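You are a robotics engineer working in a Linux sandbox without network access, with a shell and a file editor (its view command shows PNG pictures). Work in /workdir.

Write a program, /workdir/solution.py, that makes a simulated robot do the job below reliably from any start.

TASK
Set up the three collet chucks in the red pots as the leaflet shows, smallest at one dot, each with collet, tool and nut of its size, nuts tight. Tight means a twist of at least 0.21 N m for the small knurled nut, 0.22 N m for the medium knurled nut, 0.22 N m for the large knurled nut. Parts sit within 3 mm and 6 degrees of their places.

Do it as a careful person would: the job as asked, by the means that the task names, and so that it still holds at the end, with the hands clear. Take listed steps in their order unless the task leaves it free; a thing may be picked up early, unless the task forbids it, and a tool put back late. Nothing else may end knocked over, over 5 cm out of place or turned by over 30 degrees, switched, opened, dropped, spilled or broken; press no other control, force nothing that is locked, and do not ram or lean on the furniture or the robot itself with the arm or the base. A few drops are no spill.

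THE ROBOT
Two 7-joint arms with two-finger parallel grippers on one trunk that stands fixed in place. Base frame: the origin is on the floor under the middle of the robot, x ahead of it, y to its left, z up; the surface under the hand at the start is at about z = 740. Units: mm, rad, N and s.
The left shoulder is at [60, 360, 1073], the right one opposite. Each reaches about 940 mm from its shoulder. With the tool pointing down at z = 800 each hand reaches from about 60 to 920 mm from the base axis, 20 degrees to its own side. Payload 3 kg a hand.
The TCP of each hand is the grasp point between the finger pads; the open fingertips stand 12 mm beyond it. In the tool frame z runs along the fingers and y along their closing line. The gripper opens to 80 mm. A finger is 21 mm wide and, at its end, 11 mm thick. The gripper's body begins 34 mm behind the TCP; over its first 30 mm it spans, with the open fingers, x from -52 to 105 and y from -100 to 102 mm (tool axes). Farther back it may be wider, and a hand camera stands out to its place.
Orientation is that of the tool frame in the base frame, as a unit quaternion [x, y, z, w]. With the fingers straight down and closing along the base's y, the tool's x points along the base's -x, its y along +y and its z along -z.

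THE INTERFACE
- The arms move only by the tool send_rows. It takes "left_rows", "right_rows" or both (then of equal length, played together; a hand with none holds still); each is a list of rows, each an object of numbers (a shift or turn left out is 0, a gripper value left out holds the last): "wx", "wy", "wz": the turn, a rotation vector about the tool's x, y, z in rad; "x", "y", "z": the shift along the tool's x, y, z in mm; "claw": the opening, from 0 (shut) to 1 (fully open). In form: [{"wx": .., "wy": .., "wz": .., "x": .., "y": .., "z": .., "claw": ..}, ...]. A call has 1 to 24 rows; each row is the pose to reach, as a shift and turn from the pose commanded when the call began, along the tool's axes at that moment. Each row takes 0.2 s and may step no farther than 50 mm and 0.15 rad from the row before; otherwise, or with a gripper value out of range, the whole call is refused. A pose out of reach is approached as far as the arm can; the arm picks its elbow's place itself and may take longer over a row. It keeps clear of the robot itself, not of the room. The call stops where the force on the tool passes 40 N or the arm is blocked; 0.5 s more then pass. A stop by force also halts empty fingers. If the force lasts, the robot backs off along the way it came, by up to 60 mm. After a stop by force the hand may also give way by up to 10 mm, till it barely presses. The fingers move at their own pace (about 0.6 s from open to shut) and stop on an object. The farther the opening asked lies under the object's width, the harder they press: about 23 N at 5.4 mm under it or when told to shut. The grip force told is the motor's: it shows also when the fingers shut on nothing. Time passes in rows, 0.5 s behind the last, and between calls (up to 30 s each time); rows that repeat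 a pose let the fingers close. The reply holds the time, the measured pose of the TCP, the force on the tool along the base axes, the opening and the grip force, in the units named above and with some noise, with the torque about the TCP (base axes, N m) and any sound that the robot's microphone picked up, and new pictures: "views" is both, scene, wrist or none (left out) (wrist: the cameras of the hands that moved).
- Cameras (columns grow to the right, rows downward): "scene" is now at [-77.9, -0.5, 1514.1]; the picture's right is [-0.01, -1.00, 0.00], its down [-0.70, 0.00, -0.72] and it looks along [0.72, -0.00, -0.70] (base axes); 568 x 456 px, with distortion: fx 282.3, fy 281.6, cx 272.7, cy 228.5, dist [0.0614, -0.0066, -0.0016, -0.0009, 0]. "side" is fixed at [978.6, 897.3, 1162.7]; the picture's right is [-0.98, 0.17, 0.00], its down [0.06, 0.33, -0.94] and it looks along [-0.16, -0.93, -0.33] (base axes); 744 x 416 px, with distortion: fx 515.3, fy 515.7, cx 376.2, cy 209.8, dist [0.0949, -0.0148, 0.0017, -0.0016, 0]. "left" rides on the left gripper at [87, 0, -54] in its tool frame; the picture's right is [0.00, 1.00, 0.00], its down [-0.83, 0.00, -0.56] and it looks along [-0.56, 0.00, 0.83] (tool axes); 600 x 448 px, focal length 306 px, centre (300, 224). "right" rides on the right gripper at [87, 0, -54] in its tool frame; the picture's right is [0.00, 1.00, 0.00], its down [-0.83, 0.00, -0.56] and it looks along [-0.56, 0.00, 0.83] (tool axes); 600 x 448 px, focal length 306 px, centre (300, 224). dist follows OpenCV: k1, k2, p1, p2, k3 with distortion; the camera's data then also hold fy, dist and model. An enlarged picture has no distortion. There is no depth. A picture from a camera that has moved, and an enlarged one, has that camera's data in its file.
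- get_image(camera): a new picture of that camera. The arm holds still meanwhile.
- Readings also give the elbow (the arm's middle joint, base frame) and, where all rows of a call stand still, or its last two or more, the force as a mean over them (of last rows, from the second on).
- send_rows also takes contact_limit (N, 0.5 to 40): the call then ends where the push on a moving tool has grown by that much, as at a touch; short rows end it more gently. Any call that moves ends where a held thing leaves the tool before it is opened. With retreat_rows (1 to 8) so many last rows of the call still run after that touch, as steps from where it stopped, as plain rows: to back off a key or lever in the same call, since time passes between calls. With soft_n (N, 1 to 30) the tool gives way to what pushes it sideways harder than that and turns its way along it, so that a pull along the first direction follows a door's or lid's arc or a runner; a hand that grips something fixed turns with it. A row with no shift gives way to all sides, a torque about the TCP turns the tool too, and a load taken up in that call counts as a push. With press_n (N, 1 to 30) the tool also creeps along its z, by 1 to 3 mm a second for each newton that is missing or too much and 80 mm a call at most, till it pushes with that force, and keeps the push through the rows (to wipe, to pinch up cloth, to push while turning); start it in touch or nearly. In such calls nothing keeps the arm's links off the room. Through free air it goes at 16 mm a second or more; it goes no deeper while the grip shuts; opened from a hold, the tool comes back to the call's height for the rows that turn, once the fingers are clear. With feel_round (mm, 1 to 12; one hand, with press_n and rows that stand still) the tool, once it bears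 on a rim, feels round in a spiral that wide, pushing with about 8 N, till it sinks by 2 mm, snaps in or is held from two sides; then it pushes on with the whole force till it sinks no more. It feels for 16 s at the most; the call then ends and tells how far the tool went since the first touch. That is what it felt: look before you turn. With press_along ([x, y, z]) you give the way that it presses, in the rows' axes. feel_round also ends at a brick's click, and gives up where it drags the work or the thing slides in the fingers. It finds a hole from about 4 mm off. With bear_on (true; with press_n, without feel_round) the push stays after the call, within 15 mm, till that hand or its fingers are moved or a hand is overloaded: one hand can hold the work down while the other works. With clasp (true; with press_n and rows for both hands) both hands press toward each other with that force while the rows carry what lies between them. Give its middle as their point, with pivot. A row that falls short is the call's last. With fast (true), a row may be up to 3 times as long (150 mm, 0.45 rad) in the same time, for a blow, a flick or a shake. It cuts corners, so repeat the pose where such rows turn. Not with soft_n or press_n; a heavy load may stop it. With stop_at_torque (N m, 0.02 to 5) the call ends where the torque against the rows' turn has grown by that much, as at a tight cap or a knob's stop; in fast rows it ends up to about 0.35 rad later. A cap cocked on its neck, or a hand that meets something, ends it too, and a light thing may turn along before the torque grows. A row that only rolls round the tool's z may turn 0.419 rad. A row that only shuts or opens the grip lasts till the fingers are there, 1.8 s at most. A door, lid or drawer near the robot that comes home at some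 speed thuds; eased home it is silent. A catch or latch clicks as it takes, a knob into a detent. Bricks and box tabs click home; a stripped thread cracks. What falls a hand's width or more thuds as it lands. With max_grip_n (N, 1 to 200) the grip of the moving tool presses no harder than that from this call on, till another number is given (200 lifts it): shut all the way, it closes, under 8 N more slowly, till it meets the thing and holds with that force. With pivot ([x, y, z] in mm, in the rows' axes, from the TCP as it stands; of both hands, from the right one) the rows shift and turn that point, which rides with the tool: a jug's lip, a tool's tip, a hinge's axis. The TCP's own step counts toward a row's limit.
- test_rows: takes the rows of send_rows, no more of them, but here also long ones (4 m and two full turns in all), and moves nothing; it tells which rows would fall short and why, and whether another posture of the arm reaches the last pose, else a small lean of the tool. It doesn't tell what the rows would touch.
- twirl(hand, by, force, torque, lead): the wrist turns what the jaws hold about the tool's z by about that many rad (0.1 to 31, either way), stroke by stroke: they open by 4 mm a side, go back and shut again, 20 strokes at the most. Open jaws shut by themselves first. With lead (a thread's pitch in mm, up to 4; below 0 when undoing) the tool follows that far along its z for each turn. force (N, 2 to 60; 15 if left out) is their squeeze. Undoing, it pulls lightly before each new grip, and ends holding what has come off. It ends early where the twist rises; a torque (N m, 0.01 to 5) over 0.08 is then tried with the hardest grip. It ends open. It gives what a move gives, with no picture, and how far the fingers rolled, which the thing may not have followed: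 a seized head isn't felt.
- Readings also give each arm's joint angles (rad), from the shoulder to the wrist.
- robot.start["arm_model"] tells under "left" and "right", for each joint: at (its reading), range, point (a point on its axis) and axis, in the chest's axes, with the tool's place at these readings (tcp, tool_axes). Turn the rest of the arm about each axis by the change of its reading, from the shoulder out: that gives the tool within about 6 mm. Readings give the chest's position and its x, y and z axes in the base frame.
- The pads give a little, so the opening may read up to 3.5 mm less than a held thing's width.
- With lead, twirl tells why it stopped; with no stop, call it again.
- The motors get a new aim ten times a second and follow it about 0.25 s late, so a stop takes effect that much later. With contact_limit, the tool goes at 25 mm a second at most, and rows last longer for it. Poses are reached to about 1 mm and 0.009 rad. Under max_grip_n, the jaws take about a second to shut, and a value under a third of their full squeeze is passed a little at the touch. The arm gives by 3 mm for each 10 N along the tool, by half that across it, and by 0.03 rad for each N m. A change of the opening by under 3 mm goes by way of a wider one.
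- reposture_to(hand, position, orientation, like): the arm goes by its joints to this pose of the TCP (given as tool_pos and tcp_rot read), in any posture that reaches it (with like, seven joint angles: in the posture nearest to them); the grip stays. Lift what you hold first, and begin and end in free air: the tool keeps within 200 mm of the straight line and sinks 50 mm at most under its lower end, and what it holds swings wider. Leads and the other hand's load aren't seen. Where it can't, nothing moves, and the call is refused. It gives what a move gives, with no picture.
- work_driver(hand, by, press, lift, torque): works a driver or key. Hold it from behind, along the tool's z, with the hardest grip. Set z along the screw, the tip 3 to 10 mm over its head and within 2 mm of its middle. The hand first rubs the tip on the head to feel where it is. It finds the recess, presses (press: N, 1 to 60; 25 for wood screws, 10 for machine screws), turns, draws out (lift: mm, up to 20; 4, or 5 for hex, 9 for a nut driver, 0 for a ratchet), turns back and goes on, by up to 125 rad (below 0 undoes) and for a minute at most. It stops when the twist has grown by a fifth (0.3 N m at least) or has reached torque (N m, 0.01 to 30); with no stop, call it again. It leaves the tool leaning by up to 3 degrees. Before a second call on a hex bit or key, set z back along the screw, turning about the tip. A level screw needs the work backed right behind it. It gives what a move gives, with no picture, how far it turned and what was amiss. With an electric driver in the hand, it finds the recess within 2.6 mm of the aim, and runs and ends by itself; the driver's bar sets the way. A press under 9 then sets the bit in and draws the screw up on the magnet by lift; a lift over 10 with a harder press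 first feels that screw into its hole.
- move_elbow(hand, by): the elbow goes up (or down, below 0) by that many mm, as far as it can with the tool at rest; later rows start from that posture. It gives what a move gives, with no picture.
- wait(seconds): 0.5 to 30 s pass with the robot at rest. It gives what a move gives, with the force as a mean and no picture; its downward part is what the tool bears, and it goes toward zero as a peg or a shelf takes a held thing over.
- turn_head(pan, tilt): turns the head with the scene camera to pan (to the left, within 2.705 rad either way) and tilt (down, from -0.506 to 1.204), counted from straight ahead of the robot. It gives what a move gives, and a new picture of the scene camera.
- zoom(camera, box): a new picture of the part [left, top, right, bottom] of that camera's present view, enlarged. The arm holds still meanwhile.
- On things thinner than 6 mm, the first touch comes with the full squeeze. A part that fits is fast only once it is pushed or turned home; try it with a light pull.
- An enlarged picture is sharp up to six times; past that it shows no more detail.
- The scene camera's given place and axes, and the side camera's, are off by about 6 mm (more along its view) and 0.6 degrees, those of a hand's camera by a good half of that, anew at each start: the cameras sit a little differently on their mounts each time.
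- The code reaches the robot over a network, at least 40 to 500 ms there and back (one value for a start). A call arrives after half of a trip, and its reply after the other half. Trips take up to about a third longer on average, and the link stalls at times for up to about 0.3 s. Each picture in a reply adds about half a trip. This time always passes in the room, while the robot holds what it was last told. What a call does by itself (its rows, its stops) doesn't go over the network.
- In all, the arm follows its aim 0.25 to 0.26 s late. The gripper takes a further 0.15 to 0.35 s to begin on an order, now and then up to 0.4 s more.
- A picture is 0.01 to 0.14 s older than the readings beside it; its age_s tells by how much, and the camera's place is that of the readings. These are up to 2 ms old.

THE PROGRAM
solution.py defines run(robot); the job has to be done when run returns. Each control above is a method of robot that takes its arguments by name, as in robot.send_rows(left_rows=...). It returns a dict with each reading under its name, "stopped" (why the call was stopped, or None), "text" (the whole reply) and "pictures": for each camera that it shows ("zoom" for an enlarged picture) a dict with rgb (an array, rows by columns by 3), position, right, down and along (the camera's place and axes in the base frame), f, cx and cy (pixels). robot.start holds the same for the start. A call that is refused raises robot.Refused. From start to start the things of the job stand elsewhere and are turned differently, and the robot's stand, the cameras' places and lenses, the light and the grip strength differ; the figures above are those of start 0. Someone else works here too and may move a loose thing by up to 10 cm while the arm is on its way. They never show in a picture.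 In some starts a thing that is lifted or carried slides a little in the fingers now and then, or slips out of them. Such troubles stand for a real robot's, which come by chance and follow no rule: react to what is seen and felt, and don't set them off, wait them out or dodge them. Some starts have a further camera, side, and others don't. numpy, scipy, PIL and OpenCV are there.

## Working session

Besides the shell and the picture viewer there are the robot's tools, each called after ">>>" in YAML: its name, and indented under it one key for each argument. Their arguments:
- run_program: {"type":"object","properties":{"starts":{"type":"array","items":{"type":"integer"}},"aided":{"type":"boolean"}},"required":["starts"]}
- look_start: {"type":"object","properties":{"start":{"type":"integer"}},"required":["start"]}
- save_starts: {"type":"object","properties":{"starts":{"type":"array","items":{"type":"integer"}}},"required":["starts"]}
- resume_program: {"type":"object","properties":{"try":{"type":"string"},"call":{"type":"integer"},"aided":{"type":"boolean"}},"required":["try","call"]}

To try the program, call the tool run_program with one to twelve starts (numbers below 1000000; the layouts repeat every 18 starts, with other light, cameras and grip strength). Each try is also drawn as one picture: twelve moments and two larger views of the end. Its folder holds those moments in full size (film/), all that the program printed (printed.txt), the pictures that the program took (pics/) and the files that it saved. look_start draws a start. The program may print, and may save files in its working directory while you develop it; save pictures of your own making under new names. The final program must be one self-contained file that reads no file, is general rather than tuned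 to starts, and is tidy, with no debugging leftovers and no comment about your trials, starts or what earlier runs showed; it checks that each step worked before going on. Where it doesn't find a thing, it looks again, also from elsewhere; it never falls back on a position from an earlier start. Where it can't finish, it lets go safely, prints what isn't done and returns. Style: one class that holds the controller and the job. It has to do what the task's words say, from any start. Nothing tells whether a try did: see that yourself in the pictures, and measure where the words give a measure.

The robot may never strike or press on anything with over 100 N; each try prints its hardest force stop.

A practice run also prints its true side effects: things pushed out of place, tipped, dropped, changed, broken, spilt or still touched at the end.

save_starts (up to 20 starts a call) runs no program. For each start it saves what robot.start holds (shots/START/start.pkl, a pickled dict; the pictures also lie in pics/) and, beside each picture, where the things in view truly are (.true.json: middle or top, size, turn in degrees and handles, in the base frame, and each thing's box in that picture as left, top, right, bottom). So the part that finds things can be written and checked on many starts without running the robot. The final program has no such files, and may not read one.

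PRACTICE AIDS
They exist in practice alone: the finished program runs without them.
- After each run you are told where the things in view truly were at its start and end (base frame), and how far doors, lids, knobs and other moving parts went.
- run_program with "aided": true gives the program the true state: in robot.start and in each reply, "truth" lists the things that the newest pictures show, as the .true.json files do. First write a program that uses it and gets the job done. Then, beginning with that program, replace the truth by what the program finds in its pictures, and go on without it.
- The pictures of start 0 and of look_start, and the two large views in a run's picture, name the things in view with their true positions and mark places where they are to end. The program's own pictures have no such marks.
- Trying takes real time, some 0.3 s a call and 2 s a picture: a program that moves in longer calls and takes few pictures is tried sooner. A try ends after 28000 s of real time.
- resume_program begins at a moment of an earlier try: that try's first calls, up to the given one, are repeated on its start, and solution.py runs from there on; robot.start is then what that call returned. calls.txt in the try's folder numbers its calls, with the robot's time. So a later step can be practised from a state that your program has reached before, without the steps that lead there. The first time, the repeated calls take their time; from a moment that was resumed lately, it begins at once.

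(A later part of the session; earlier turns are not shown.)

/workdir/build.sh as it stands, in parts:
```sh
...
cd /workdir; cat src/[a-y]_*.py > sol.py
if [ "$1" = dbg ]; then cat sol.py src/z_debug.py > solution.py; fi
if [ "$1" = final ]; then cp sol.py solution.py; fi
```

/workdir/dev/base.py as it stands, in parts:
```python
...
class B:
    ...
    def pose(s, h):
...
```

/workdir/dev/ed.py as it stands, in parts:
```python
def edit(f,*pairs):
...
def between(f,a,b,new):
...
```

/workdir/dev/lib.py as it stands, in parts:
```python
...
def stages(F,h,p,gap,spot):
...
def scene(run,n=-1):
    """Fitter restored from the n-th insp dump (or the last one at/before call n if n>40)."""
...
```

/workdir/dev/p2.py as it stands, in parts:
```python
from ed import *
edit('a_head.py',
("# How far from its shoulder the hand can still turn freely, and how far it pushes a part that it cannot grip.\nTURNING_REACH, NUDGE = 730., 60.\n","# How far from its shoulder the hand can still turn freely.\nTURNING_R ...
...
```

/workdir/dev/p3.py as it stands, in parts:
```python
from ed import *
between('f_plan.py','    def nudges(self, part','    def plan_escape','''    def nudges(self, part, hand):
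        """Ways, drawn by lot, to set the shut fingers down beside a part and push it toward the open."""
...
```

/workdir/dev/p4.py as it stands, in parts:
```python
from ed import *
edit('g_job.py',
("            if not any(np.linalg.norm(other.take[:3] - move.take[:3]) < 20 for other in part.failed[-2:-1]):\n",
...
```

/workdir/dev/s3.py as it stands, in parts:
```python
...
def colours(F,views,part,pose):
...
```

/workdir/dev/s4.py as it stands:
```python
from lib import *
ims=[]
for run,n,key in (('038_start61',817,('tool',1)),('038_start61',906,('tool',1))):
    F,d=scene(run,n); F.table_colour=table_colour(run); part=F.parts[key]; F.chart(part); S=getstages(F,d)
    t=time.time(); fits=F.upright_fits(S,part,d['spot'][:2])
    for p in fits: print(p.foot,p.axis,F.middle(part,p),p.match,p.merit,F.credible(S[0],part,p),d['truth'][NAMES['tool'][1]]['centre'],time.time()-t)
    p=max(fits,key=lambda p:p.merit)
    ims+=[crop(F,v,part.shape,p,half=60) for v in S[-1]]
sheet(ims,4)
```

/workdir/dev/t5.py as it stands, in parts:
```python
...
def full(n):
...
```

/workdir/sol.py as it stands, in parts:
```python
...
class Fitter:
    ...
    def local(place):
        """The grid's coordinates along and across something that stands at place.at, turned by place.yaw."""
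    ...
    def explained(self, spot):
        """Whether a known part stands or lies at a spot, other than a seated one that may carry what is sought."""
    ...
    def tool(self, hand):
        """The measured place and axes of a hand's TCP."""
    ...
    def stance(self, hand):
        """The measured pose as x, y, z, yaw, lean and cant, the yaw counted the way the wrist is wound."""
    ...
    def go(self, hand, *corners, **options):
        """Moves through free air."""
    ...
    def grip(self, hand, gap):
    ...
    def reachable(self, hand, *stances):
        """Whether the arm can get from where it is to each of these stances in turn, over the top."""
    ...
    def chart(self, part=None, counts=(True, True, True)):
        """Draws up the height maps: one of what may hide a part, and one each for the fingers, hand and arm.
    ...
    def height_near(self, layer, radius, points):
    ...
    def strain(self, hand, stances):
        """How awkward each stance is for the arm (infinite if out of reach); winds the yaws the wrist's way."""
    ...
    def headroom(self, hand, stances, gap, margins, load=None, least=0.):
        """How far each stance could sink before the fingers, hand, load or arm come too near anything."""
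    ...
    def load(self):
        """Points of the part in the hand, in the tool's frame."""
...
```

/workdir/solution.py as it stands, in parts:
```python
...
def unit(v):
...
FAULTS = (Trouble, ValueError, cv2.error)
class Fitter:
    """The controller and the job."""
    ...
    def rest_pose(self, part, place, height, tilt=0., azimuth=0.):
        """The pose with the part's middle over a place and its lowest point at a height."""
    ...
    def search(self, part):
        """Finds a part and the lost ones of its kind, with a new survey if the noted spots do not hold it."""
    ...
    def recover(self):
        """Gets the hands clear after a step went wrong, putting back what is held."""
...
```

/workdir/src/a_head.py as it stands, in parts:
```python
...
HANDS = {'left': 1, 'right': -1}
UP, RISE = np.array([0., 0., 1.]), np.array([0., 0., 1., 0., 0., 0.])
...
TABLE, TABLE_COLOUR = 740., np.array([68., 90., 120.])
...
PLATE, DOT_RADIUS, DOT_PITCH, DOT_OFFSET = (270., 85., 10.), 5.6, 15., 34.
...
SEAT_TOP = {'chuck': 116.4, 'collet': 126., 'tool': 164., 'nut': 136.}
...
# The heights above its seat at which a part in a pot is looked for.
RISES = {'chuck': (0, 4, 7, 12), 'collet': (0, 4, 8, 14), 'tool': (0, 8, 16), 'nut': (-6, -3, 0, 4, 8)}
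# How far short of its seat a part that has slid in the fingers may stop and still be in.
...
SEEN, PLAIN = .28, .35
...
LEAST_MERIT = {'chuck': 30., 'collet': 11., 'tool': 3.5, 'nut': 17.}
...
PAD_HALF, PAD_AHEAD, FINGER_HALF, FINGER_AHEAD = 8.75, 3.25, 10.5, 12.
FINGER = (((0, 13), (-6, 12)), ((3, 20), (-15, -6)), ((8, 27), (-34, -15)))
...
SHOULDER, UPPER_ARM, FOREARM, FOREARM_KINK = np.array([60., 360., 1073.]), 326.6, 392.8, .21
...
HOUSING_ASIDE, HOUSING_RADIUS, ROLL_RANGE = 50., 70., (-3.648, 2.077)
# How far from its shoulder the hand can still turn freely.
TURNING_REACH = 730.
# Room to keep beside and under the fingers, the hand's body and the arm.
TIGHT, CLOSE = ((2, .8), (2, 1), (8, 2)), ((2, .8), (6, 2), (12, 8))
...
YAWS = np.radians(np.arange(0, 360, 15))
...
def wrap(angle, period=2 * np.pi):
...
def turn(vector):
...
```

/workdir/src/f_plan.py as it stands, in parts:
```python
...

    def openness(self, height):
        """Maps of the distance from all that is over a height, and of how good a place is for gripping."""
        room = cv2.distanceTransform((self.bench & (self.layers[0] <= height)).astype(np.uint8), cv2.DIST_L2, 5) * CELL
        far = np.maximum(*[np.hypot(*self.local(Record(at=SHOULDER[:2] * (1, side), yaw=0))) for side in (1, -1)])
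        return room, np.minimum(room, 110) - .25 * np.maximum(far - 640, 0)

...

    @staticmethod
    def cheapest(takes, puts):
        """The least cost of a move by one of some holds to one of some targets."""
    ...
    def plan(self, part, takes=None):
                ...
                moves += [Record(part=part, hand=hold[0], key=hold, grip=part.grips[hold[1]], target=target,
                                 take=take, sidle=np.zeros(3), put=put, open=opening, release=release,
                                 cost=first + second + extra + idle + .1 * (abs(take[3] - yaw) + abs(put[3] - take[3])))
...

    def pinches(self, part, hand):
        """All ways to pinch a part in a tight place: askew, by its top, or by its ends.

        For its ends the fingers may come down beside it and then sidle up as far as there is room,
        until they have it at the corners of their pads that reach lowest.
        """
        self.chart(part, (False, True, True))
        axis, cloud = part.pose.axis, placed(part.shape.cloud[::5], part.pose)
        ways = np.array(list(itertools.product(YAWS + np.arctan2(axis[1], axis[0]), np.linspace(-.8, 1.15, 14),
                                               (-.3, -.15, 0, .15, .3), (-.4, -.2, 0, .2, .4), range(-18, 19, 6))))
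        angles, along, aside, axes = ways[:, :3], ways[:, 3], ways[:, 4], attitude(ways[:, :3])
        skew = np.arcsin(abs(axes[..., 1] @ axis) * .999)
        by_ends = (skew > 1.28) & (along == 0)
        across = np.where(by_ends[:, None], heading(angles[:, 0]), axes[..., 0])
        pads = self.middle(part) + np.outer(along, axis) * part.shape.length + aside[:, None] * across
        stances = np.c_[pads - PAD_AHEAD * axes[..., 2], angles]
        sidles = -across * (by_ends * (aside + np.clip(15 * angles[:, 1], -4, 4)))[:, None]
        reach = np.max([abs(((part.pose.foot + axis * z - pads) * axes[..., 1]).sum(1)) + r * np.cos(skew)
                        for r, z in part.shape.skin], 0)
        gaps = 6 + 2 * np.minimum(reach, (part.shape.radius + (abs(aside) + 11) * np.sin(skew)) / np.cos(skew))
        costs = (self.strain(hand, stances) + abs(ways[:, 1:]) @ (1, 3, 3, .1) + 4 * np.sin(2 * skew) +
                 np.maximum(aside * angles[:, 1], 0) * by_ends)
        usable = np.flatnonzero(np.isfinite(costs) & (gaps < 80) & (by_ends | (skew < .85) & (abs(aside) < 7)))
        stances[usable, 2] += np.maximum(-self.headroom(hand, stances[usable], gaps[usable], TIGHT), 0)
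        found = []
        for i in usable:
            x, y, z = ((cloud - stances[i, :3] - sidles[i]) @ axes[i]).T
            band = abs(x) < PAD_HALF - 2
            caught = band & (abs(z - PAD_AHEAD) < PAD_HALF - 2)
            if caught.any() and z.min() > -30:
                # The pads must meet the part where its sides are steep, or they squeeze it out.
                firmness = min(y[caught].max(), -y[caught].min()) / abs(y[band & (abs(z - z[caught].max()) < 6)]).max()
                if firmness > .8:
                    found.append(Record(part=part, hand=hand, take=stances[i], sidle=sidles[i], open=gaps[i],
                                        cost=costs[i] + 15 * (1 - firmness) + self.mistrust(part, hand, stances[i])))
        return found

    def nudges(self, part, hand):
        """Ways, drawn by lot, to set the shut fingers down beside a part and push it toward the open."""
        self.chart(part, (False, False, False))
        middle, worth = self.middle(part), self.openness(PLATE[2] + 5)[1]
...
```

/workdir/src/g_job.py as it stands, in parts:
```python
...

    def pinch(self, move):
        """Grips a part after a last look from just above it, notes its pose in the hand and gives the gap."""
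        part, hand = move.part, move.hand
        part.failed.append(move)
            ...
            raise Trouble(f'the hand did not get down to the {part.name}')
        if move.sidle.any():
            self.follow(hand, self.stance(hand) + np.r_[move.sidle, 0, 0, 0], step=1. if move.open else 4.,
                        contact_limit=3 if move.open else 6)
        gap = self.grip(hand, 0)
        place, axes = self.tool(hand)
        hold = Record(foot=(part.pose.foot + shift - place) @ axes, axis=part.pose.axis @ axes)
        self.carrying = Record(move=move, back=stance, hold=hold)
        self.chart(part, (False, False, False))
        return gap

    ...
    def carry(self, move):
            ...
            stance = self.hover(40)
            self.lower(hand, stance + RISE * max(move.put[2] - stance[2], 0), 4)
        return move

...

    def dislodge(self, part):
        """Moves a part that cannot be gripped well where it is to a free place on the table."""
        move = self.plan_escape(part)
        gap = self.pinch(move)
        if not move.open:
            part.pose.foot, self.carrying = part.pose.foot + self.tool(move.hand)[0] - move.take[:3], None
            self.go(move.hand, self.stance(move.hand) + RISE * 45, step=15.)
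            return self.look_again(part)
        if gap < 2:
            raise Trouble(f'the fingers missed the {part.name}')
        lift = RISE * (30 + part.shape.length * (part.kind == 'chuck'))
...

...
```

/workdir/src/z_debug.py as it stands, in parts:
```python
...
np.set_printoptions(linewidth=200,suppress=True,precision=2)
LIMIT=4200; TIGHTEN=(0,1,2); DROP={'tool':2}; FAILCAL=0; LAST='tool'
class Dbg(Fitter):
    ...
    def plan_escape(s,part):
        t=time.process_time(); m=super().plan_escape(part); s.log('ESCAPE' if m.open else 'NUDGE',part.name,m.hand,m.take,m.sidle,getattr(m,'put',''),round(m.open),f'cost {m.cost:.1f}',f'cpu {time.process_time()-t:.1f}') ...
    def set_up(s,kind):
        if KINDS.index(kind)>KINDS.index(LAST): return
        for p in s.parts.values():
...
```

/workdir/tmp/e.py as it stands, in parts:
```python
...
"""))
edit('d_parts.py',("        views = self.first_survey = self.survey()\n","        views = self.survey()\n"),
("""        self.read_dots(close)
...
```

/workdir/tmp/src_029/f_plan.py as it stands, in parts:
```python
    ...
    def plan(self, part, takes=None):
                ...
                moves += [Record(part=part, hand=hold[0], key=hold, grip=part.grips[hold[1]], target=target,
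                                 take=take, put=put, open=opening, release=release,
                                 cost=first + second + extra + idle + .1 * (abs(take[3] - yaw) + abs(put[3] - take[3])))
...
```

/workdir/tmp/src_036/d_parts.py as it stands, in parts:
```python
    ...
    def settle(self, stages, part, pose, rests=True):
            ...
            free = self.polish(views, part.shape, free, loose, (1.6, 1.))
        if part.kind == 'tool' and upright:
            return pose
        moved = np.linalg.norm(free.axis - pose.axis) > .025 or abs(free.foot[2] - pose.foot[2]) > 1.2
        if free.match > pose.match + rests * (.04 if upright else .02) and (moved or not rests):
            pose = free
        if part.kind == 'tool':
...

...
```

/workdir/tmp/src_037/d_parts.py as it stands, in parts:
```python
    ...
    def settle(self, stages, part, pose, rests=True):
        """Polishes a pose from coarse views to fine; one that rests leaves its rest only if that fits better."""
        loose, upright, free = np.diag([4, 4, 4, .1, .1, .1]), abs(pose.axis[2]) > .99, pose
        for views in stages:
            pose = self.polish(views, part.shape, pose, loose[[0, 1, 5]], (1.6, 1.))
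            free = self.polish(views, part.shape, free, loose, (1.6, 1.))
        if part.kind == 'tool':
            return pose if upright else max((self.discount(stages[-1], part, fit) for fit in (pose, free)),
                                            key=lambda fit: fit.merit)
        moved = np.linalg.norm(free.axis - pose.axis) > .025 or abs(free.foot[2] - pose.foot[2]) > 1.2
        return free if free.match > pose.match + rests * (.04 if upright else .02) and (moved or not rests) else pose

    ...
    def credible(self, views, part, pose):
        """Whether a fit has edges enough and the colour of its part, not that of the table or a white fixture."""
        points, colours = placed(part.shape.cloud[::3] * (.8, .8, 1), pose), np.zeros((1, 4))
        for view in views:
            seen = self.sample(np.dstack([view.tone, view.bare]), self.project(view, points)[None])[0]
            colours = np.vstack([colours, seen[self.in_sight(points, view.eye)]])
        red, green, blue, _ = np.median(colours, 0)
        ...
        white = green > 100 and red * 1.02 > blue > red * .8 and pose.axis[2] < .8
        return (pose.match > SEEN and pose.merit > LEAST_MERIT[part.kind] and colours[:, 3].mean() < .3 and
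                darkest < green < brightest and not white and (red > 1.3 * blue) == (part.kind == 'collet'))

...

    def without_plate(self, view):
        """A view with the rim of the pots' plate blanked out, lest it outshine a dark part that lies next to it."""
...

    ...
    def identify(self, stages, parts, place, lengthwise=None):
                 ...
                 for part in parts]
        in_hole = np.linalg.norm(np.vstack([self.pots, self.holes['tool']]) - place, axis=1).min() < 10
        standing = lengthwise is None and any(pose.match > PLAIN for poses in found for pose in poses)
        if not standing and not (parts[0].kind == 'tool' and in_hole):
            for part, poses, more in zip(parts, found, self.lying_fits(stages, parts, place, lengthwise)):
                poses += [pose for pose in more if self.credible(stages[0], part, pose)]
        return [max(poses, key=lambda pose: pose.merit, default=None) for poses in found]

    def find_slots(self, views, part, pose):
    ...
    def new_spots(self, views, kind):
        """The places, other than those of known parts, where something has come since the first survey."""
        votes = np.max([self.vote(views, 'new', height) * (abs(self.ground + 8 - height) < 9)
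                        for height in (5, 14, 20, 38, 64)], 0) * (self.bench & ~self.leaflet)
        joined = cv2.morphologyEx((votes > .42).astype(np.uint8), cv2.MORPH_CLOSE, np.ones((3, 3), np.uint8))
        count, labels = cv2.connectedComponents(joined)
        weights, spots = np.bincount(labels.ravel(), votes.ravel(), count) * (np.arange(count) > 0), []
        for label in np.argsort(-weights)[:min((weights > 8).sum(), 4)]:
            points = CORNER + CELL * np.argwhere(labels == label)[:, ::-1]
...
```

```bash
cd /workdir && cp -r src tmp/src_038 && cd dev && python - <<'E'
from ed import *
edit('a_head.py',("'tool': (0, 8, 16), ","'tool': (0, 8, 16, 24), "),
("# How far from its shoulder the hand can still turn freely.\nTURNING_REACH = 730.","# How far from its shoulder the hand can still turn freely, and how far it gets to the table at all.\nTURNING_REACH, REACH = 730., 870."))
edit('d_parts.py',
("""        if part.kind == 'tool':
            return pose if upright else max((self.discount(stages[-1], part, fit) for fit in (pose, free)),
                                            key=lambda fit: fit.merit)
""","""        if part.kind == 'tool' and upright:
            return pose
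        if part.kind == 'tool' and rests:
            return max((self.discount(stages[-1], part, fit) for fit in (pose, free)), key=lambda fit: fit.merit)
"""),
("abs(pose.axis[2]) > .99, pose\n","abs(pose.axis[2]) > .999, pose\n"),
("""        \"\"\"Whether a fit has edges enough and the colour of its part, not that of the table or a white fixture.\"\"\"
""","""        \"\"\"Whether a fit has edges enough and the colour of its part, not that of the table or a white fixture.

        The sides of a standing tool may mirror the table.
        \"\"\"
"""),
("""        return (pose.match > SEEN and pose.merit > LEAST_MERIT[part.kind] and colours[:, 3].mean() < .3 and
""","""        bare = colours[:, 3].mean() > (.7 if part.kind == 'tool' and pose.axis[2] > .99 and pose.match > PLAIN else .3)
        return (pose.match > SEEN and pose.merit > LEAST_MERIT[part.kind] and not bare and
"""),
("""    def without_plate(self, view):""","""    def wedged_fits(self, stages, part, place):
        \"\"\"Poses in which a tool leans, stuck in the mouth of the collet at a place.\"\"\"
        poses = [Record(foot=np.r_[place, TABLE + SEAT_TOP['collet'] - depth], axis=tilted(tilt, azimuth))
                 for depth, tilt in ((9, .08), (6, .16), (4, .24)) for azimuth in YAWS]
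        return [self.settle(stages[1:], part, pose, False) for pose in self.scan(stages[1], part, poses, 1, 1)[:3]]

    def without_plate(self, view):"""),
("""        in_hole = np.linalg.norm(np.vstack([self.pots, self.holes['tool']]) - place, axis=1).min() < 10
        standing = lengthwise is None and any(pose.match > PLAIN for poses in found for pose in poses)
        if not standing and not (parts[0].kind == 'tool' and in_hole):
            for part, poses, more in zip(parts, found, self.lying_fits(stages, parts, place, lengthwise)):
                poses += [pose for pose in more if self.credible(stages[0], part, pose)]
        return [max(poses, key=lambda pose: pose.merit, default=None) for poses in found]
""","""        holes, others = np.vstack([self.pots, self.holes['tool']]), []
        hole = np.linalg.norm(holes - place, axis=1).argmin()
        if parts[0].kind == 'tool' and np.linalg.norm(holes[hole] - place) < 10:
            if hole < len(self.pots) and not any(found):
                others = [self.wedged_fits(stages, part, holes[hole]) for part in parts]
        elif lengthwise is not None or not any(pose.match > PLAIN for poses in found for pose in poses):
            others = self.lying_fits(stages, parts, place, lengthwise)
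        for part, poses, more in zip(parts, found, others):
            poses += [pose for pose in more if self.credible(stages[0], part, pose)]
        return [max(poses, key=lambda pose: pose.merit, default=None) for poses in found]
"""),
("""        \"\"\"The places, other than those of known parts, where something has come since the first survey.\"\"\"
""","""        \"\"\"The places in reach, other than those of known parts, where something has come since the first survey.\"\"\"
"""),
("""for height in (5, 14, 20, 38, 64)], 0) * (self.bench & ~self.leaflet)
""","""for height in (5, 14, 20, 38, 64)], 0)
        votes *= self.bench & ~self.leaflet & (self.spans().min(0) < REACH)
"""),
("min((weights > 8).sum(), 4)]","min((weights > 8).sum(), 6)]"),
)
edit('f_plan.py',
("""    def openness(self, height):""","""    def spans(self):
        \"\"\"Maps of the distance from each shoulder.\"\"\"
        return np.array([np.hypot(*self.local(Record(at=SHOULDER[:2] * (1, side), yaw=0))) for side in (1, -1)])

    def openness(self, height):"""),
("""        far = np.maximum(*[np.hypot(*self.local(Record(at=SHOULDER[:2] * (1, side), yaw=0))) for side in (1, -1)])
        return room, np.minimum(room, 110) - .25 * np.maximum(far - 640, 0)""","""        return room, np.minimum(room, 110) - .25 * np.maximum(self.spans().max(0) - 640, 0)"""),
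("take=take, sidle=np.zeros(3), put=put,","take=take, put=put,"),
)
between('f_plan.py',"    def pinches(self","    @staticmethod\n    def mistrust",'''    def pinches(self, part, hand):
        """All ways to pinch a part in a tight place: askew, by its top, or by its ends."""
        self.chart(part, (False, True, True))
        axis, cloud = part.pose.axis, placed(part.shape.cloud[::len(part.shape.cloud) // 1500 + 1], part.pose)
        ways = np.array(list(itertools.product(YAWS + np.arctan2(axis[1], axis[0]), np.linspace(-.8, 1.15, 14),
                                               (-.3, -.15, 0, .15, .3), (-.4, -.2, 0, .2, .4), (-6, -3, 0, 3, 6))))
        angles, along, aside, axes = ways[:, :3], ways[:, 3], ways[:, 4], attitude(ways[:, :3])
        skew = np.arcsin(abs(axes[..., 1] @ axis) * .999)
        by_ends = (skew > 1.28) & (along == 0)
        pads = self.middle(part) + np.outer(along, axis) * part.shape.length + aside[:, None] * axes[..., 0]
        stances = np.c_[pads - PAD_AHEAD * axes[..., 2], angles]
        reach = np.max([abs(((part.pose.foot + axis * z - pads) * axes[..., 1]).sum(1)) + r * np.cos(skew)
                        for r, z in part.shape.skin], 0)
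        gaps = 6 + 2 * np.minimum(reach, (part.shape.radius + (abs(aside) + 11) * np.sin(skew)) / np.cos(skew))
        costs = self.strain(hand, stances) + abs(ways[:, 1:]) @ (1, 3, 3, .1) + 4 * np.sin(2 * skew)
        usable = np.flatnonzero(np.isfinite(costs) & (gaps < 80) & (by_ends | (skew < .85)))
        stances[usable, 2] += np.maximum(-self.headroom(hand, stances[usable], gaps[usable], TIGHT), 0)
        found = []
        for i in usable:
            x, y, z = ((cloud - stances[i, :3]) @ axes[i]).T
            band = abs(x) < PAD_HALF - 2
            caught = band & (abs(z - PAD_AHEAD) < PAD_HALF - 2)
            if caught.any() and z.min() > -30:
                # The pads must meet the part where its sides are steep, or they squeeze it out.
                firmness = min(y[caught].max(), -y[caught].min()) / abs(y[band & (abs(z - z[caught].max()) < 6)]).max()
                if firmness > (.98 if by_ends[i] else .8):
                    found.append(Record(part=part, hand=hand, take=stances[i], open=gaps[i],
                                        cost=costs[i] + 15 * (1 - firmness) + self.mistrust(part, hand, stances[i])))
        return found

    def nudges(self, part, hand, rolls):
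        """Ways, drawn by lot, to move a part toward the open with the shut fingers.

        Set down beside it they push it; set down on top of it they roll it.
        """
        self.chart(part, (False, False, False))
        middle, worth = self.middle(part), self.openness(PLATE[2] + 5)[1]
        bottom, top = np.sort(placed(part.shape.cloud, part.pose)[:, 2])[[0, -1]]
        level, sink = (top + 3.5, top + 1 - bottom) if rolls else (middle[2] + .3 * (top - middle[2]), 0)
        limits = ((0, -.2, 0, 7, 30), (7, .2, 0, 7, 30)) if rolls else ((0, -.5, -1, 14, 0), (7, .5, 1, 50, 60))
        azimuth, along, aside, behind, beyond = self.lots.uniform(*limits, (30000, 5)).T[..., None]
        pushes = heading(azimuth[:, 0])
        tips = (middle + along * part.shape.length * part.pose.axis - behind * pushes +
                aside * part.shape.radius * np.cross(UP, pushes))
        gains = worth[self.cells(middle + (beyond + FINGER_HALF) * pushes)] - worth[self.cells(middle)]
        strokes = (behind + beyond) * pushes
        path = tips[:, None] + np.linspace(0, 1, 7)[:, None] * strokes[:, None]
        fit = (gains > 3) & (self.height_near(0, 10, path).max(1) < level)
        fit = np.flatnonzero(fit & (abs(pushes @ part.pose.axis) < .5) if rolls else fit)
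        if top > TABLE + 60 or not len(fit) or rolls and abs(part.pose.axis[2]) > .5:
            return []
        fit, angles = np.resize(fit, 30000), self.lots.uniform((0, -1, -.5), (2 * np.pi, 1.2, .5), (30000, 3))
        axes, strokes = attitude(angles), strokes[fit]
        tips = np.c_[tips[fit, :2], level + abs(axes[:, 2, :2]) @ (FINGER_HALF, FINGER[0][0][1])]
        stances = np.c_[tips - FINGER_AHEAD * axes[..., 2], angles]
        costs = self.strain(hand, stances) + (10 + abs(aside[:, 0]) - np.minimum(gains, 60) / 15)[fit]
        costs += rolls * 6 * np.linalg.norm(axes[:, :2, 2] + .35 * pushes[fit, :2], axis=1)
        usable, room = np.flatnonzero(np.isfinite(costs)), np.full(len(costs), .1 if rolls else 12.)
        for share in (1, .5, .75, .25, 0):
            if not share:
                self.chart(part)
            way = stances[usable] + share * (strokes[usable] - UP * sink * share) @ np.eye(3, 6)
            room[usable] = np.minimum(room[usable], self.headroom(hand, way, 0., TIGHT))
            usable = usable[room[usable] > 0]
        return [Record(part=part, hand=hand, take=stances[i] - RISE * room[i], open=0., stroke=strokes[i], rolls=rolls,
                       cost=costs[i] - .2 * room[i] + self.mistrust(part, hand, stances[i])) for i in usable]

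    def plan_escape(self, part):
        """A move that only gets a part out into the open, the way up that it is: by a pinch or by a nudge."""
        moves = [move for hand in HANDS for move in self.pinches(part, hand)]
        if min((move.cost for move in moves), default=np.inf) > 5:
            moves += [move for hand in HANDS for rolls in (False, True) for move in self.nudges(part, hand, rolls)]
        self.chart(part, (False, False, False))
        middle, spins = self.middle(part), np.repeat(wrap(YAWS[::2]), 3)
        height = middle[2] + TABLE - placed(part.shape.cloud, part.pose)[:, 2].min()
        places, turns = np.c_[np.tile(self.clearings(), (12, 1)), np.full(36, height)], turn(spins[:, None] * UP)
        for move in sorted(moves, key=lambda move: move.cost)[:20]:
            take, move.release = move.take, move.open + 6
            if not move.open:
                if self.reachable(move.hand, take):
                    return move
                continue
            puts = np.c_[places + turns @ (take[:3] - middle), take[3] + spins, np.tile(take[4:], (36, 1))]
            rise = np.maximum(-self.headroom(move.hand, puts, move.release, CLOSE), 0)
            puts[:, 2] += rise
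            costs = self.strain(move.hand, puts) + .3 * abs(spins) + .3 * rise
            best = costs.argmin()
            if costs[best] < 9 and self.reachable(move.hand, take, puts[best]):
                move.put, move.target = puts[best], Record(foot=places[best] + turns[best] @ (part.pose.foot - middle),
                                                           axis=turns[best] @ part.pose.axis)
                return move
        raise Trouble(f'no way was found to grip the {part.name}')

''')
edit('g_job.py',
("""    def pinch(self, move):
        \"\"\"Grips a part after a last look from just above it, notes its pose in the hand and gives the gap.\"\"\"
""","""    def approach(self, move):
        \"\"\"Brings the fingers down to a part after a last look from just above it; gives the shift seen there.\"\"\"
"""),
("""        if move.sidle.any():
            self.follow(hand, self.stance(hand) + np.r_[move.sidle, 0, 0, 0], step=1. if move.open else 4.,
                        contact_limit=3 if move.open else 6)
        gap = self.grip(hand, 0)
        place, axes = self.tool(hand)
        hold = Record(foot=(part.pose.foot + shift - place) @ axes, axis=part.pose.axis @ axes)
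        self.carrying = Record(move=move, back=stance, hold=hold)
""","""        return shift

    def pinch(self, move):
        \"\"\"Grips a part, notes its pose in the hand and gives the gap.\"\"\"
        part, shift = move.part, self.approach(move)
        gap = self.grip(move.hand, 0)
        place, axes = self.tool(move.hand)
        hold = Record(foot=(part.pose.foot + shift - place) @ axes, axis=part.pose.axis @ axes)
        self.carrying = Record(move=move, back=move.take + np.r_[shift, 0, 0, 0], hold=hold)
"""),
("self.lower(hand, stance + RISE * max(move.put[2] - stance[2], 0), 4)","self.lower(hand, stance + RISE * (max(move.put[2] - stance[2], 0) + 1.5), 4)"),
("""    def dislodge(self, part):""","""    def nudge(self, move):
        \"\"\"Pushes or rolls a part with the shut fingers and looks where it has come to.\"\"\"
        part, hand, start = move.part, move.hand, self.middle(move.part)
        self.approach(move)
        touch = dict(press_n=6, press_along=list(-self.tool(hand)[1][2])) if move.rolls else dict(contact_limit=6)
        self.follow(hand, self.stance(hand) + np.r_[move.stroke, 0, 0, 0], step=3., **touch)
        moved = (self.tool(hand)[0] - move.take[:3]) * (1, 1, 0)
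        part.pose.foot = part.pose.foot + moved * (.4 if move.rolls else .8)
        self.go(hand, self.stance(hand) + RISE * 45, step=15.)
        self.look_again(part)
        if not part.pose or np.linalg.norm(self.middle(part) - start) > 8:
            part.failed = []

    def dislodge(self, part):"""),
("""        gap = self.pinch(move)
        if not move.open:
            part.pose.foot, self.carrying = part.pose.foot + self.tool(move.hand)[0] - move.take[:3], None
            self.go(move.hand, self.stance(move.hand) + RISE * 45, step=15.)
            return self.look_again(part)
        if gap < 2:
""","""        if not move.open:
            return self.nudge(move)
        if self.pinch(move) < 2:
"""),
)
edit('z_debug.py',("m.take,m.sidle,getattr(m,'put','')","m.take,getattr(m,'stroke',''),getattr(m,'rolls',''),getattr(m,'put','')"))
E
cd /workdir; ./build.sh; cd dev; export OMP_NUM_THREADS=1 OPENBLAS_NUM_THREADS=1
sed -i 's/fits=F.upright_fits(S,part,d\[.spot.\]\[:2\])/fits=F.identify(S,[part],d["spot"][:2])/; s/(.038_start61.,906,(.tool.,1))/&,("038_start14",792,("tool",1))/' s4.py; timeout 200 python s4.py; cat z5.py
```

```text
[618.56   0.73 860.22] [ 0.12 -0.15  0.98] [622.66  -4.53 894.58] 0.5405361630848725 43.176446661686555 True [623.0, -5.0, 895.0] 0.23019146919250488
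[618.95   0.51 860.49] [ 0.11 -0.14  0.98] [622.93  -4.55 894.89] 0.5465269250122511 42.838379374144935 True [623.0, -5.0, 895.0] 0.23083853721618652
[ 439.38 -201.83  740.  ] [0. 0. 1.] [ 439.38 -201.83  775.  ] 0.5262653000250174 43.11346567563232 True [439.0, -202.0, 775.0] 0.0675349235534668
from lib import *
import re
cases=[]
for f in sorted(glob.glob('/workdir/runs/0[23]*/printed.txt')):
    run=f.split('/')[3]
    if run<'026': continue
    L=open(f).read().split('\n'); seen=[]
    for i,l in enumerate(L):
        m=re.match(r'\[(\d+) \d+s\] NOPLAN (\w+) (\w+)',l)
        if not m: continue
        n,key=int(m[1]),(m[3],SIZES.index(m[2]))
        prev=[x for x in L[:i] if f'= {m[2]} {m[3]}' in x]
        if not prev: continue
        n0=int(prev[-1][1:].split()[0]); c=np.array(re.search(m[3]+r' \[(.*?)\]',prev[-1])[1].split(),float)
        if any(k==key and np.linalg.norm(c-q)<12 for k,q in seen): continue
        seen.append((key,c)); pose=None
        for g in sorted(glob.glob(f'/workdir/runs/{run}/d*_insp.pkl.gz'))[::-1]:
            if int(g.split('/d')[-1][:4])>n0: continue
            d=ld(g)
            for k,q in zip(d['keys'],d['fits']):
                if k==key and q and np.linalg.norm(q.foot+q.axis*shape_of(*key).length/2-c)<2: pose=q
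            if pose or int(g.split('/d')[-1][:4])<n0-60: break
        res=[x for x in L[i+1:i+5] if 'took' in x or 'again' in x][:1]
        if pose: cases.append((run,n,key,pose,re.sub(r'^\[.*?\] +','',res[0])[:40] if res else ''))
pickle.dump(cases,open('/workdir/tmp/noplan.pkl','wb')); print(len(cases))
```

View /workdir/tmp/a.png

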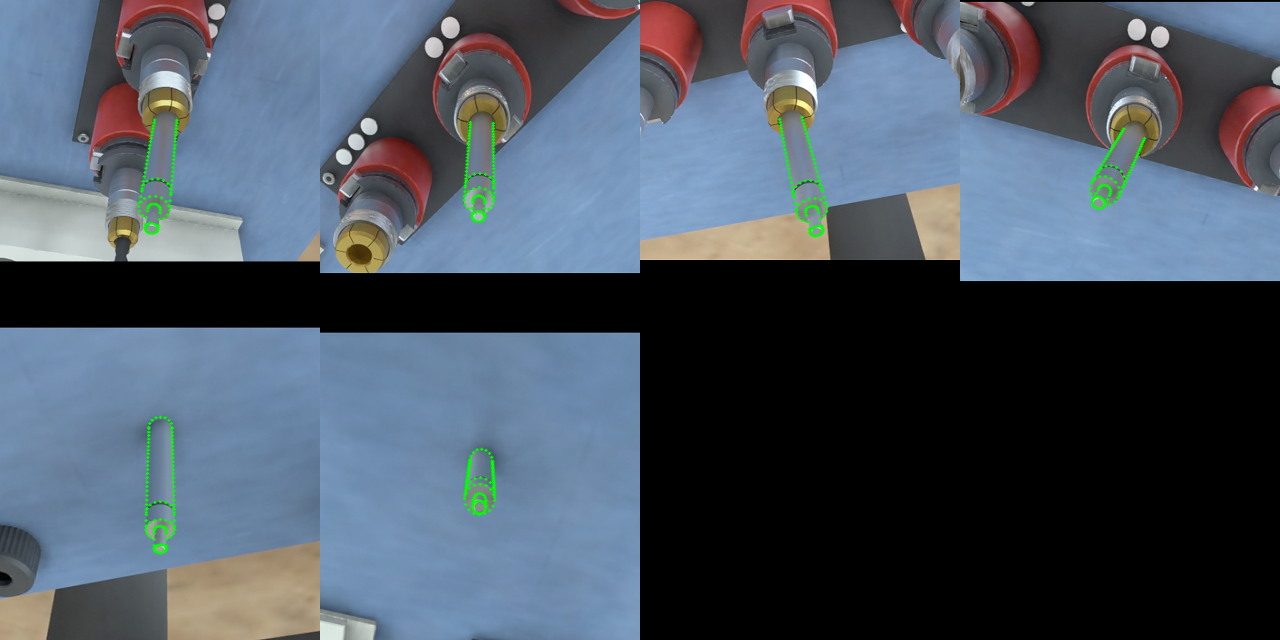

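```bash
cd /workdir/dev; export OMP_NUM_THREADS=1 OPENBLAS_NUM_THREADS=1; timeout 200 python z5.py; cat > z6.py <<'E'
from lib import *
C=pickle.load(open('/workdir/tmp/noplan.pkl','rb'))[int(sys.argv[1])::2]
for run,n,key,pose,res in C:
    F,d=scene(run,n); F.ground[F.ground==np.float32(11.4)]=10; p=F.parts[key]; p.pose=pose; p.pose.slots=None; p.doubtful=False; F.spots=[s for s in F.spots if not F.explained(s)]
    for q in F.parts.values(): q.first=q.pose and q.first
    F.chart(p,(False,True,True)); o=''; t=time.time()
    for k,f in enumerate((F.pinches,lambda p,h:F.nudges(p,h,False),lambda p,h:F.nudges(p,h,True))):
        P=sorted((m for h in HANDS for m in f(p,h)),key=lambda x:x.cost); o+=f'|{len(P):4d}'+(f' {P[0].cost:4.1f}{P[0].hand[0]}{P[0].take[4]:5.2f} '+(f'g{P[0].open:2.0f}' if not k else f's{np.linalg.norm(P[0].stroke):2.0f}') if P else ' '*15)
        if P and P[0].cost<5: break
    print(run.replace('start','').ljust(6),str(n).rjust(4),key[0][:3],key[1],'%3.0f %4.0f %3.0f'%tuple(F.middle(p)),o,res[:12],flush=True)
E
(timeout 560 python z6.py 0 > ../tmp/z60.txt 2>&1 & timeout 560 python z6.py 1 > ../tmp/z61.txt 2>&1; wait); sort ../tmp/z6[01].txt
```

```text
48
027_1   925 col 1 846 -108 750 |   0               |  44  9.4r-0.29 s75|   0                the hand did
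027_1  1411 too 0 686 -157 744 |  23  1.8r-0.20 g14 the hand met
027_11  511 chu 1 550   93 774 | 294  1.2l-0.35 g52 no way was f
027_11 1576 too 2 535 -207 746 |   4  2.7l 0.10 g79 took 69.2 43
027_11 1642 too 0 616  121 744 |   8  5.3l 0.10 g28|   1  9.5l 0.10 s52|  22 10.4l 0.13 s37 no way was f
027_14 1291 too 1 769 -143 745 |   0               | 240  5.1r 0.74 s85|   0                no way was f
027_3  1441 nut 0 593  -42 763 |   0               |   0               |   0                no way was f
027_3  1551 nut 0 604  -52 763 |   0               |   0               |   0                no way was f
027_6  1482 too 0 675 -121 744 |   0               |   0               |   1 11.8r-0.11 s37 no way was f
027_6  1493 too 1 709  -83 745 |   0               |   0               |   0                no way was f
029_38  686 col 0 684 -172 748 |  84  4.3r-0.20 g33 took 14.3 36
029_38 1104 too 1 677   66 745 |   9  1.5l-0.05 g16 took 8.4 36.
029_38 1372 too 2 845 -178 749 |   0               | 111 10.0r-0.28 s66|   0                no way was f
029_41  728 col 1 651  -99 750 |  56  3.0r-0.20 g40 the hand did
029_41  792 col 0 733 -131 748 |  17  5.4r 0.10 g35|  11  7.4r 0.00 s55|  40  7.3r 0.03 s37 took 28.2 44
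029_41 1211 too 0 666  229 744 |   0               |   8  9.5l-0.05 s41| 160  8.1l-0.24 s37 no way was f
029_41 1331 too 1 789   49 745 |   0               |  41  9.4l-0.21 s43|   0                no way was f
029_41 1450 too 2 626 -176 745 |  11  3.5l-0.50 g79 the large to
029_43 1375 too 0 840   14 742 |   0               |   0               |   0                no way was f
029_43 1491 too 1 614  -37 756 |   0               |   6 11.6l 0.90 s80|   0                no way was f
029_43 1604 too 2 640 -228 746 |  17  0.7r 0.10 g79 took 70.9 38
029_46 1023 too 0 748 -241 744 |  76  1.3r-0.05 g14 took 7.0 23.
029_50 1317 too 2 562 -193 746 |   0               | 992  7.3l 0.82 s89|   0                no way was f
029_52  781 too 0 681  -34 744 |   0               |  72  8.3r-0.31 s66| 487  9.0r 0.23 s37 took 64.5 43
029_52 1037 too 2 672  -81 746 |  13  1.1r-0.35 g79 took 70.8 43
036_76  274 col 0 700 -322 754 | 198  0.1r 0.10 g23 took 16.0 28
036_9   834 too 0 606   46 758 |   0               |   2 12.8l-0.71 s25| 255  9.0l 0.49 s37 the small to
037_10  750 too 2 881  -95 746 |   0               |  63 10.8r-0.27 s62| 145 13.9r 0.48 s37 no way was f
037_59  541 too 0 753  204 744 |   7  0.8l-0.05 g72 took 64.6 27
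037_61  535 too 0 824  -71 745 |   0               |  63 10.2r-0.24 s64|  71 10.1r-0.36 s37 took 0.0 24.
037_75  576 too 1 863   32 746 |   0               |   6 12.3l-0.23 s78|   0                no way was f
037_75  694 too 2 633 -156 747 |  30  1.1r 0.25 g18 took 10.4 44
037_84  513 too 0 800   44 745 |   6  3.0l-0.35 g72 took 0.5 23.
037_84  615 too 0 830   63 742 |   0               |   0               |   0                the left han
037_84  887 too 0 827   56 753 |   0               | 125  9.6l-0.24 s69|  68 10.0l-0.27 s37 took 0.0 23.
037_87  956 too 2 541  163 747 |  20  0.9r-0.20 g79 took 71.1 44
038_14  764 too 1 608 -143 785 | 810  0.3r 0.25 g16 took 2.7 41.
038_14 1503 too 2 572 -177 756 |  37  2.3l 0.55 g18 took 10.8 40
038_43  537 too 0 676  -51 745 |   0               |  41 11.0r-0.31 s71| 251  9.1r 0.28 s37 took 0.2 30.
038_43  560 too 0 668  -41 743 |   0               |   0               |  92  9.7r-0.38 s37 took 0.0 29.
038_43  691 too 0 666  -25 745 |   0               |   0               |  54  9.8r-0.35 s37 the small to
038_43  902 too 0 667    2 743 |   0               |   0               |  41 10.7l 0.43 s37 took 0.0 28.
038_43  925 too 0 667   20 742 |   0               |   0               |   0                took 0.1 28.
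038_6   546 too 0 750  153 745 |   0               |   3 10.7l-0.45 s29|  45  7.9l-0.22 s37 took 6.8 20.
038_6  1875 too 2 632 -195 746 |   9  1.6r 0.10 g79 took 71.1 20
038_61  688 too 0 487  -50 743 | 544  1.0l 0.10 g72 took 64.2 32
038_75  742 too 2 628 -181 746 |   7  4.7r 0.25 g24 took 10.5 44
038_84  509 too 0 640  -73 744 |  18  0.7r-0.05 g72 took 64.5 31
```

```bash
cd /workdir/dev && python - <<'E'
from ed import *
edit('f_plan.py',
("""        bottom, top = np.sort(placed(part.shape.cloud, part.pose)[:, 2])[[0, -1]]
        level, sink = (top + 3.5, top + 1 - bottom) if rolls else (middle[2] + .3 * (top - middle[2]), 0)
        limits = ((0, -.2, 0, 7, 30), (7, .2, 0, 7, 30)) if rolls else ((0, -.5, -1, 14, 0), (7, .5, 1, 50, 60))
""","""        span = np.sort(placed(part.shape.cloud, part.pose)[:, 2])[[0, -1]]
        bottom, top = span + max(TABLE - span[0], 0)
        level, sink = (top + 4, top - bottom) if rolls else (bottom + .65 * (top - bottom), 0)
        limits = ((0, -.2, 0, 7, 12), (7, .2, 0, 7, 36)) if rolls else ((0, -.5, -1, 14, 0), (7, .5, 1, 50, 60))
"""))
edit('z_debug.py',
("LIMIT=4200; TIGHTEN=(0,1,2); DROP={'tool':2}; FAILCAL=0; LAST='tool'","LIMIT=2400; TIGHTEN=(0,1,2); DROP={}; FAILCAL=0; LAST='nut'; PLACE=1"),
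("""    def set_up(s,kind):
""","""    goal=None
    def seat(s,part): return s.goal or super().seat(part)
    def place_trials(s):
        along,across=heading(s.row),heading(s.row+np.pi/2)
        for part in [s.parts['tool',i] for i in range(3)]:
            for k in ('chuck','collet'):
                for i in range(3): s.parts[k,i].pose=None
            try:
                if not part.pose: s.search(part)
                for _ in range(12):
                    side,way=np.random.choice([-1,1],2); u=np.random.uniform(-80,80)
                    foot=np.r_[s.pots[1],TABLE+1]+across*side*(PLATE[1]/2+part.shape.radius+2.5)+along*(u-33*way)
                    s.goal=Record(foot=foot,axis=unit(UP+.4*way*along-.04*side*across),slots=None)
                    m=Fitter.plan(s,part)
                    if m and m.target is s.goal: break
                s.take(m); s.carry(m); m.target=s.rest_pose(part,foot+along*way*33,0,np.pi/2,s.row+np.pi*(way<0)); s.goal=None
                s.let_go(m)
            except FAULTS as t:
                s.log('placing failed',t); s.goal=None; s.recover(); part.done=True; continue
            for k in ('chuck','collet'):
                for i in range(3): s.parts[k,i].pose=s.seat(s.parts[k,i]); s.parts[k,i].done=True
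            for k in range(9):
                try:
                    if not part.pose: s.search(part)
                    elif part.doubtful: s.look_again(part)
                    else:
                        s.log('off plate',(abs((s.middle(part)[:2]-s.pots[1])@across[:2])-PLATE[1]/2).round(1),'skew',np.degrees(np.arcsin(part.pose.axis@across)).round())
                        if Fitter.plan(s,part): s.log('FREED',part.name); break
                        s.dislodge(part)
                except FAULTS as t:
                    print(t,'; again'); part.doubtful=True; s.recover()
            part.done=True
        raise Trouble('trials over')
    def set_up(s,kind):
        if PLACE: return s.place_trials()
"""))
E
cd /workdir; ./build.sh dbg; python -c "import ast;ast.parse(open('solution.py').read())"
```

```text
(no output)
```

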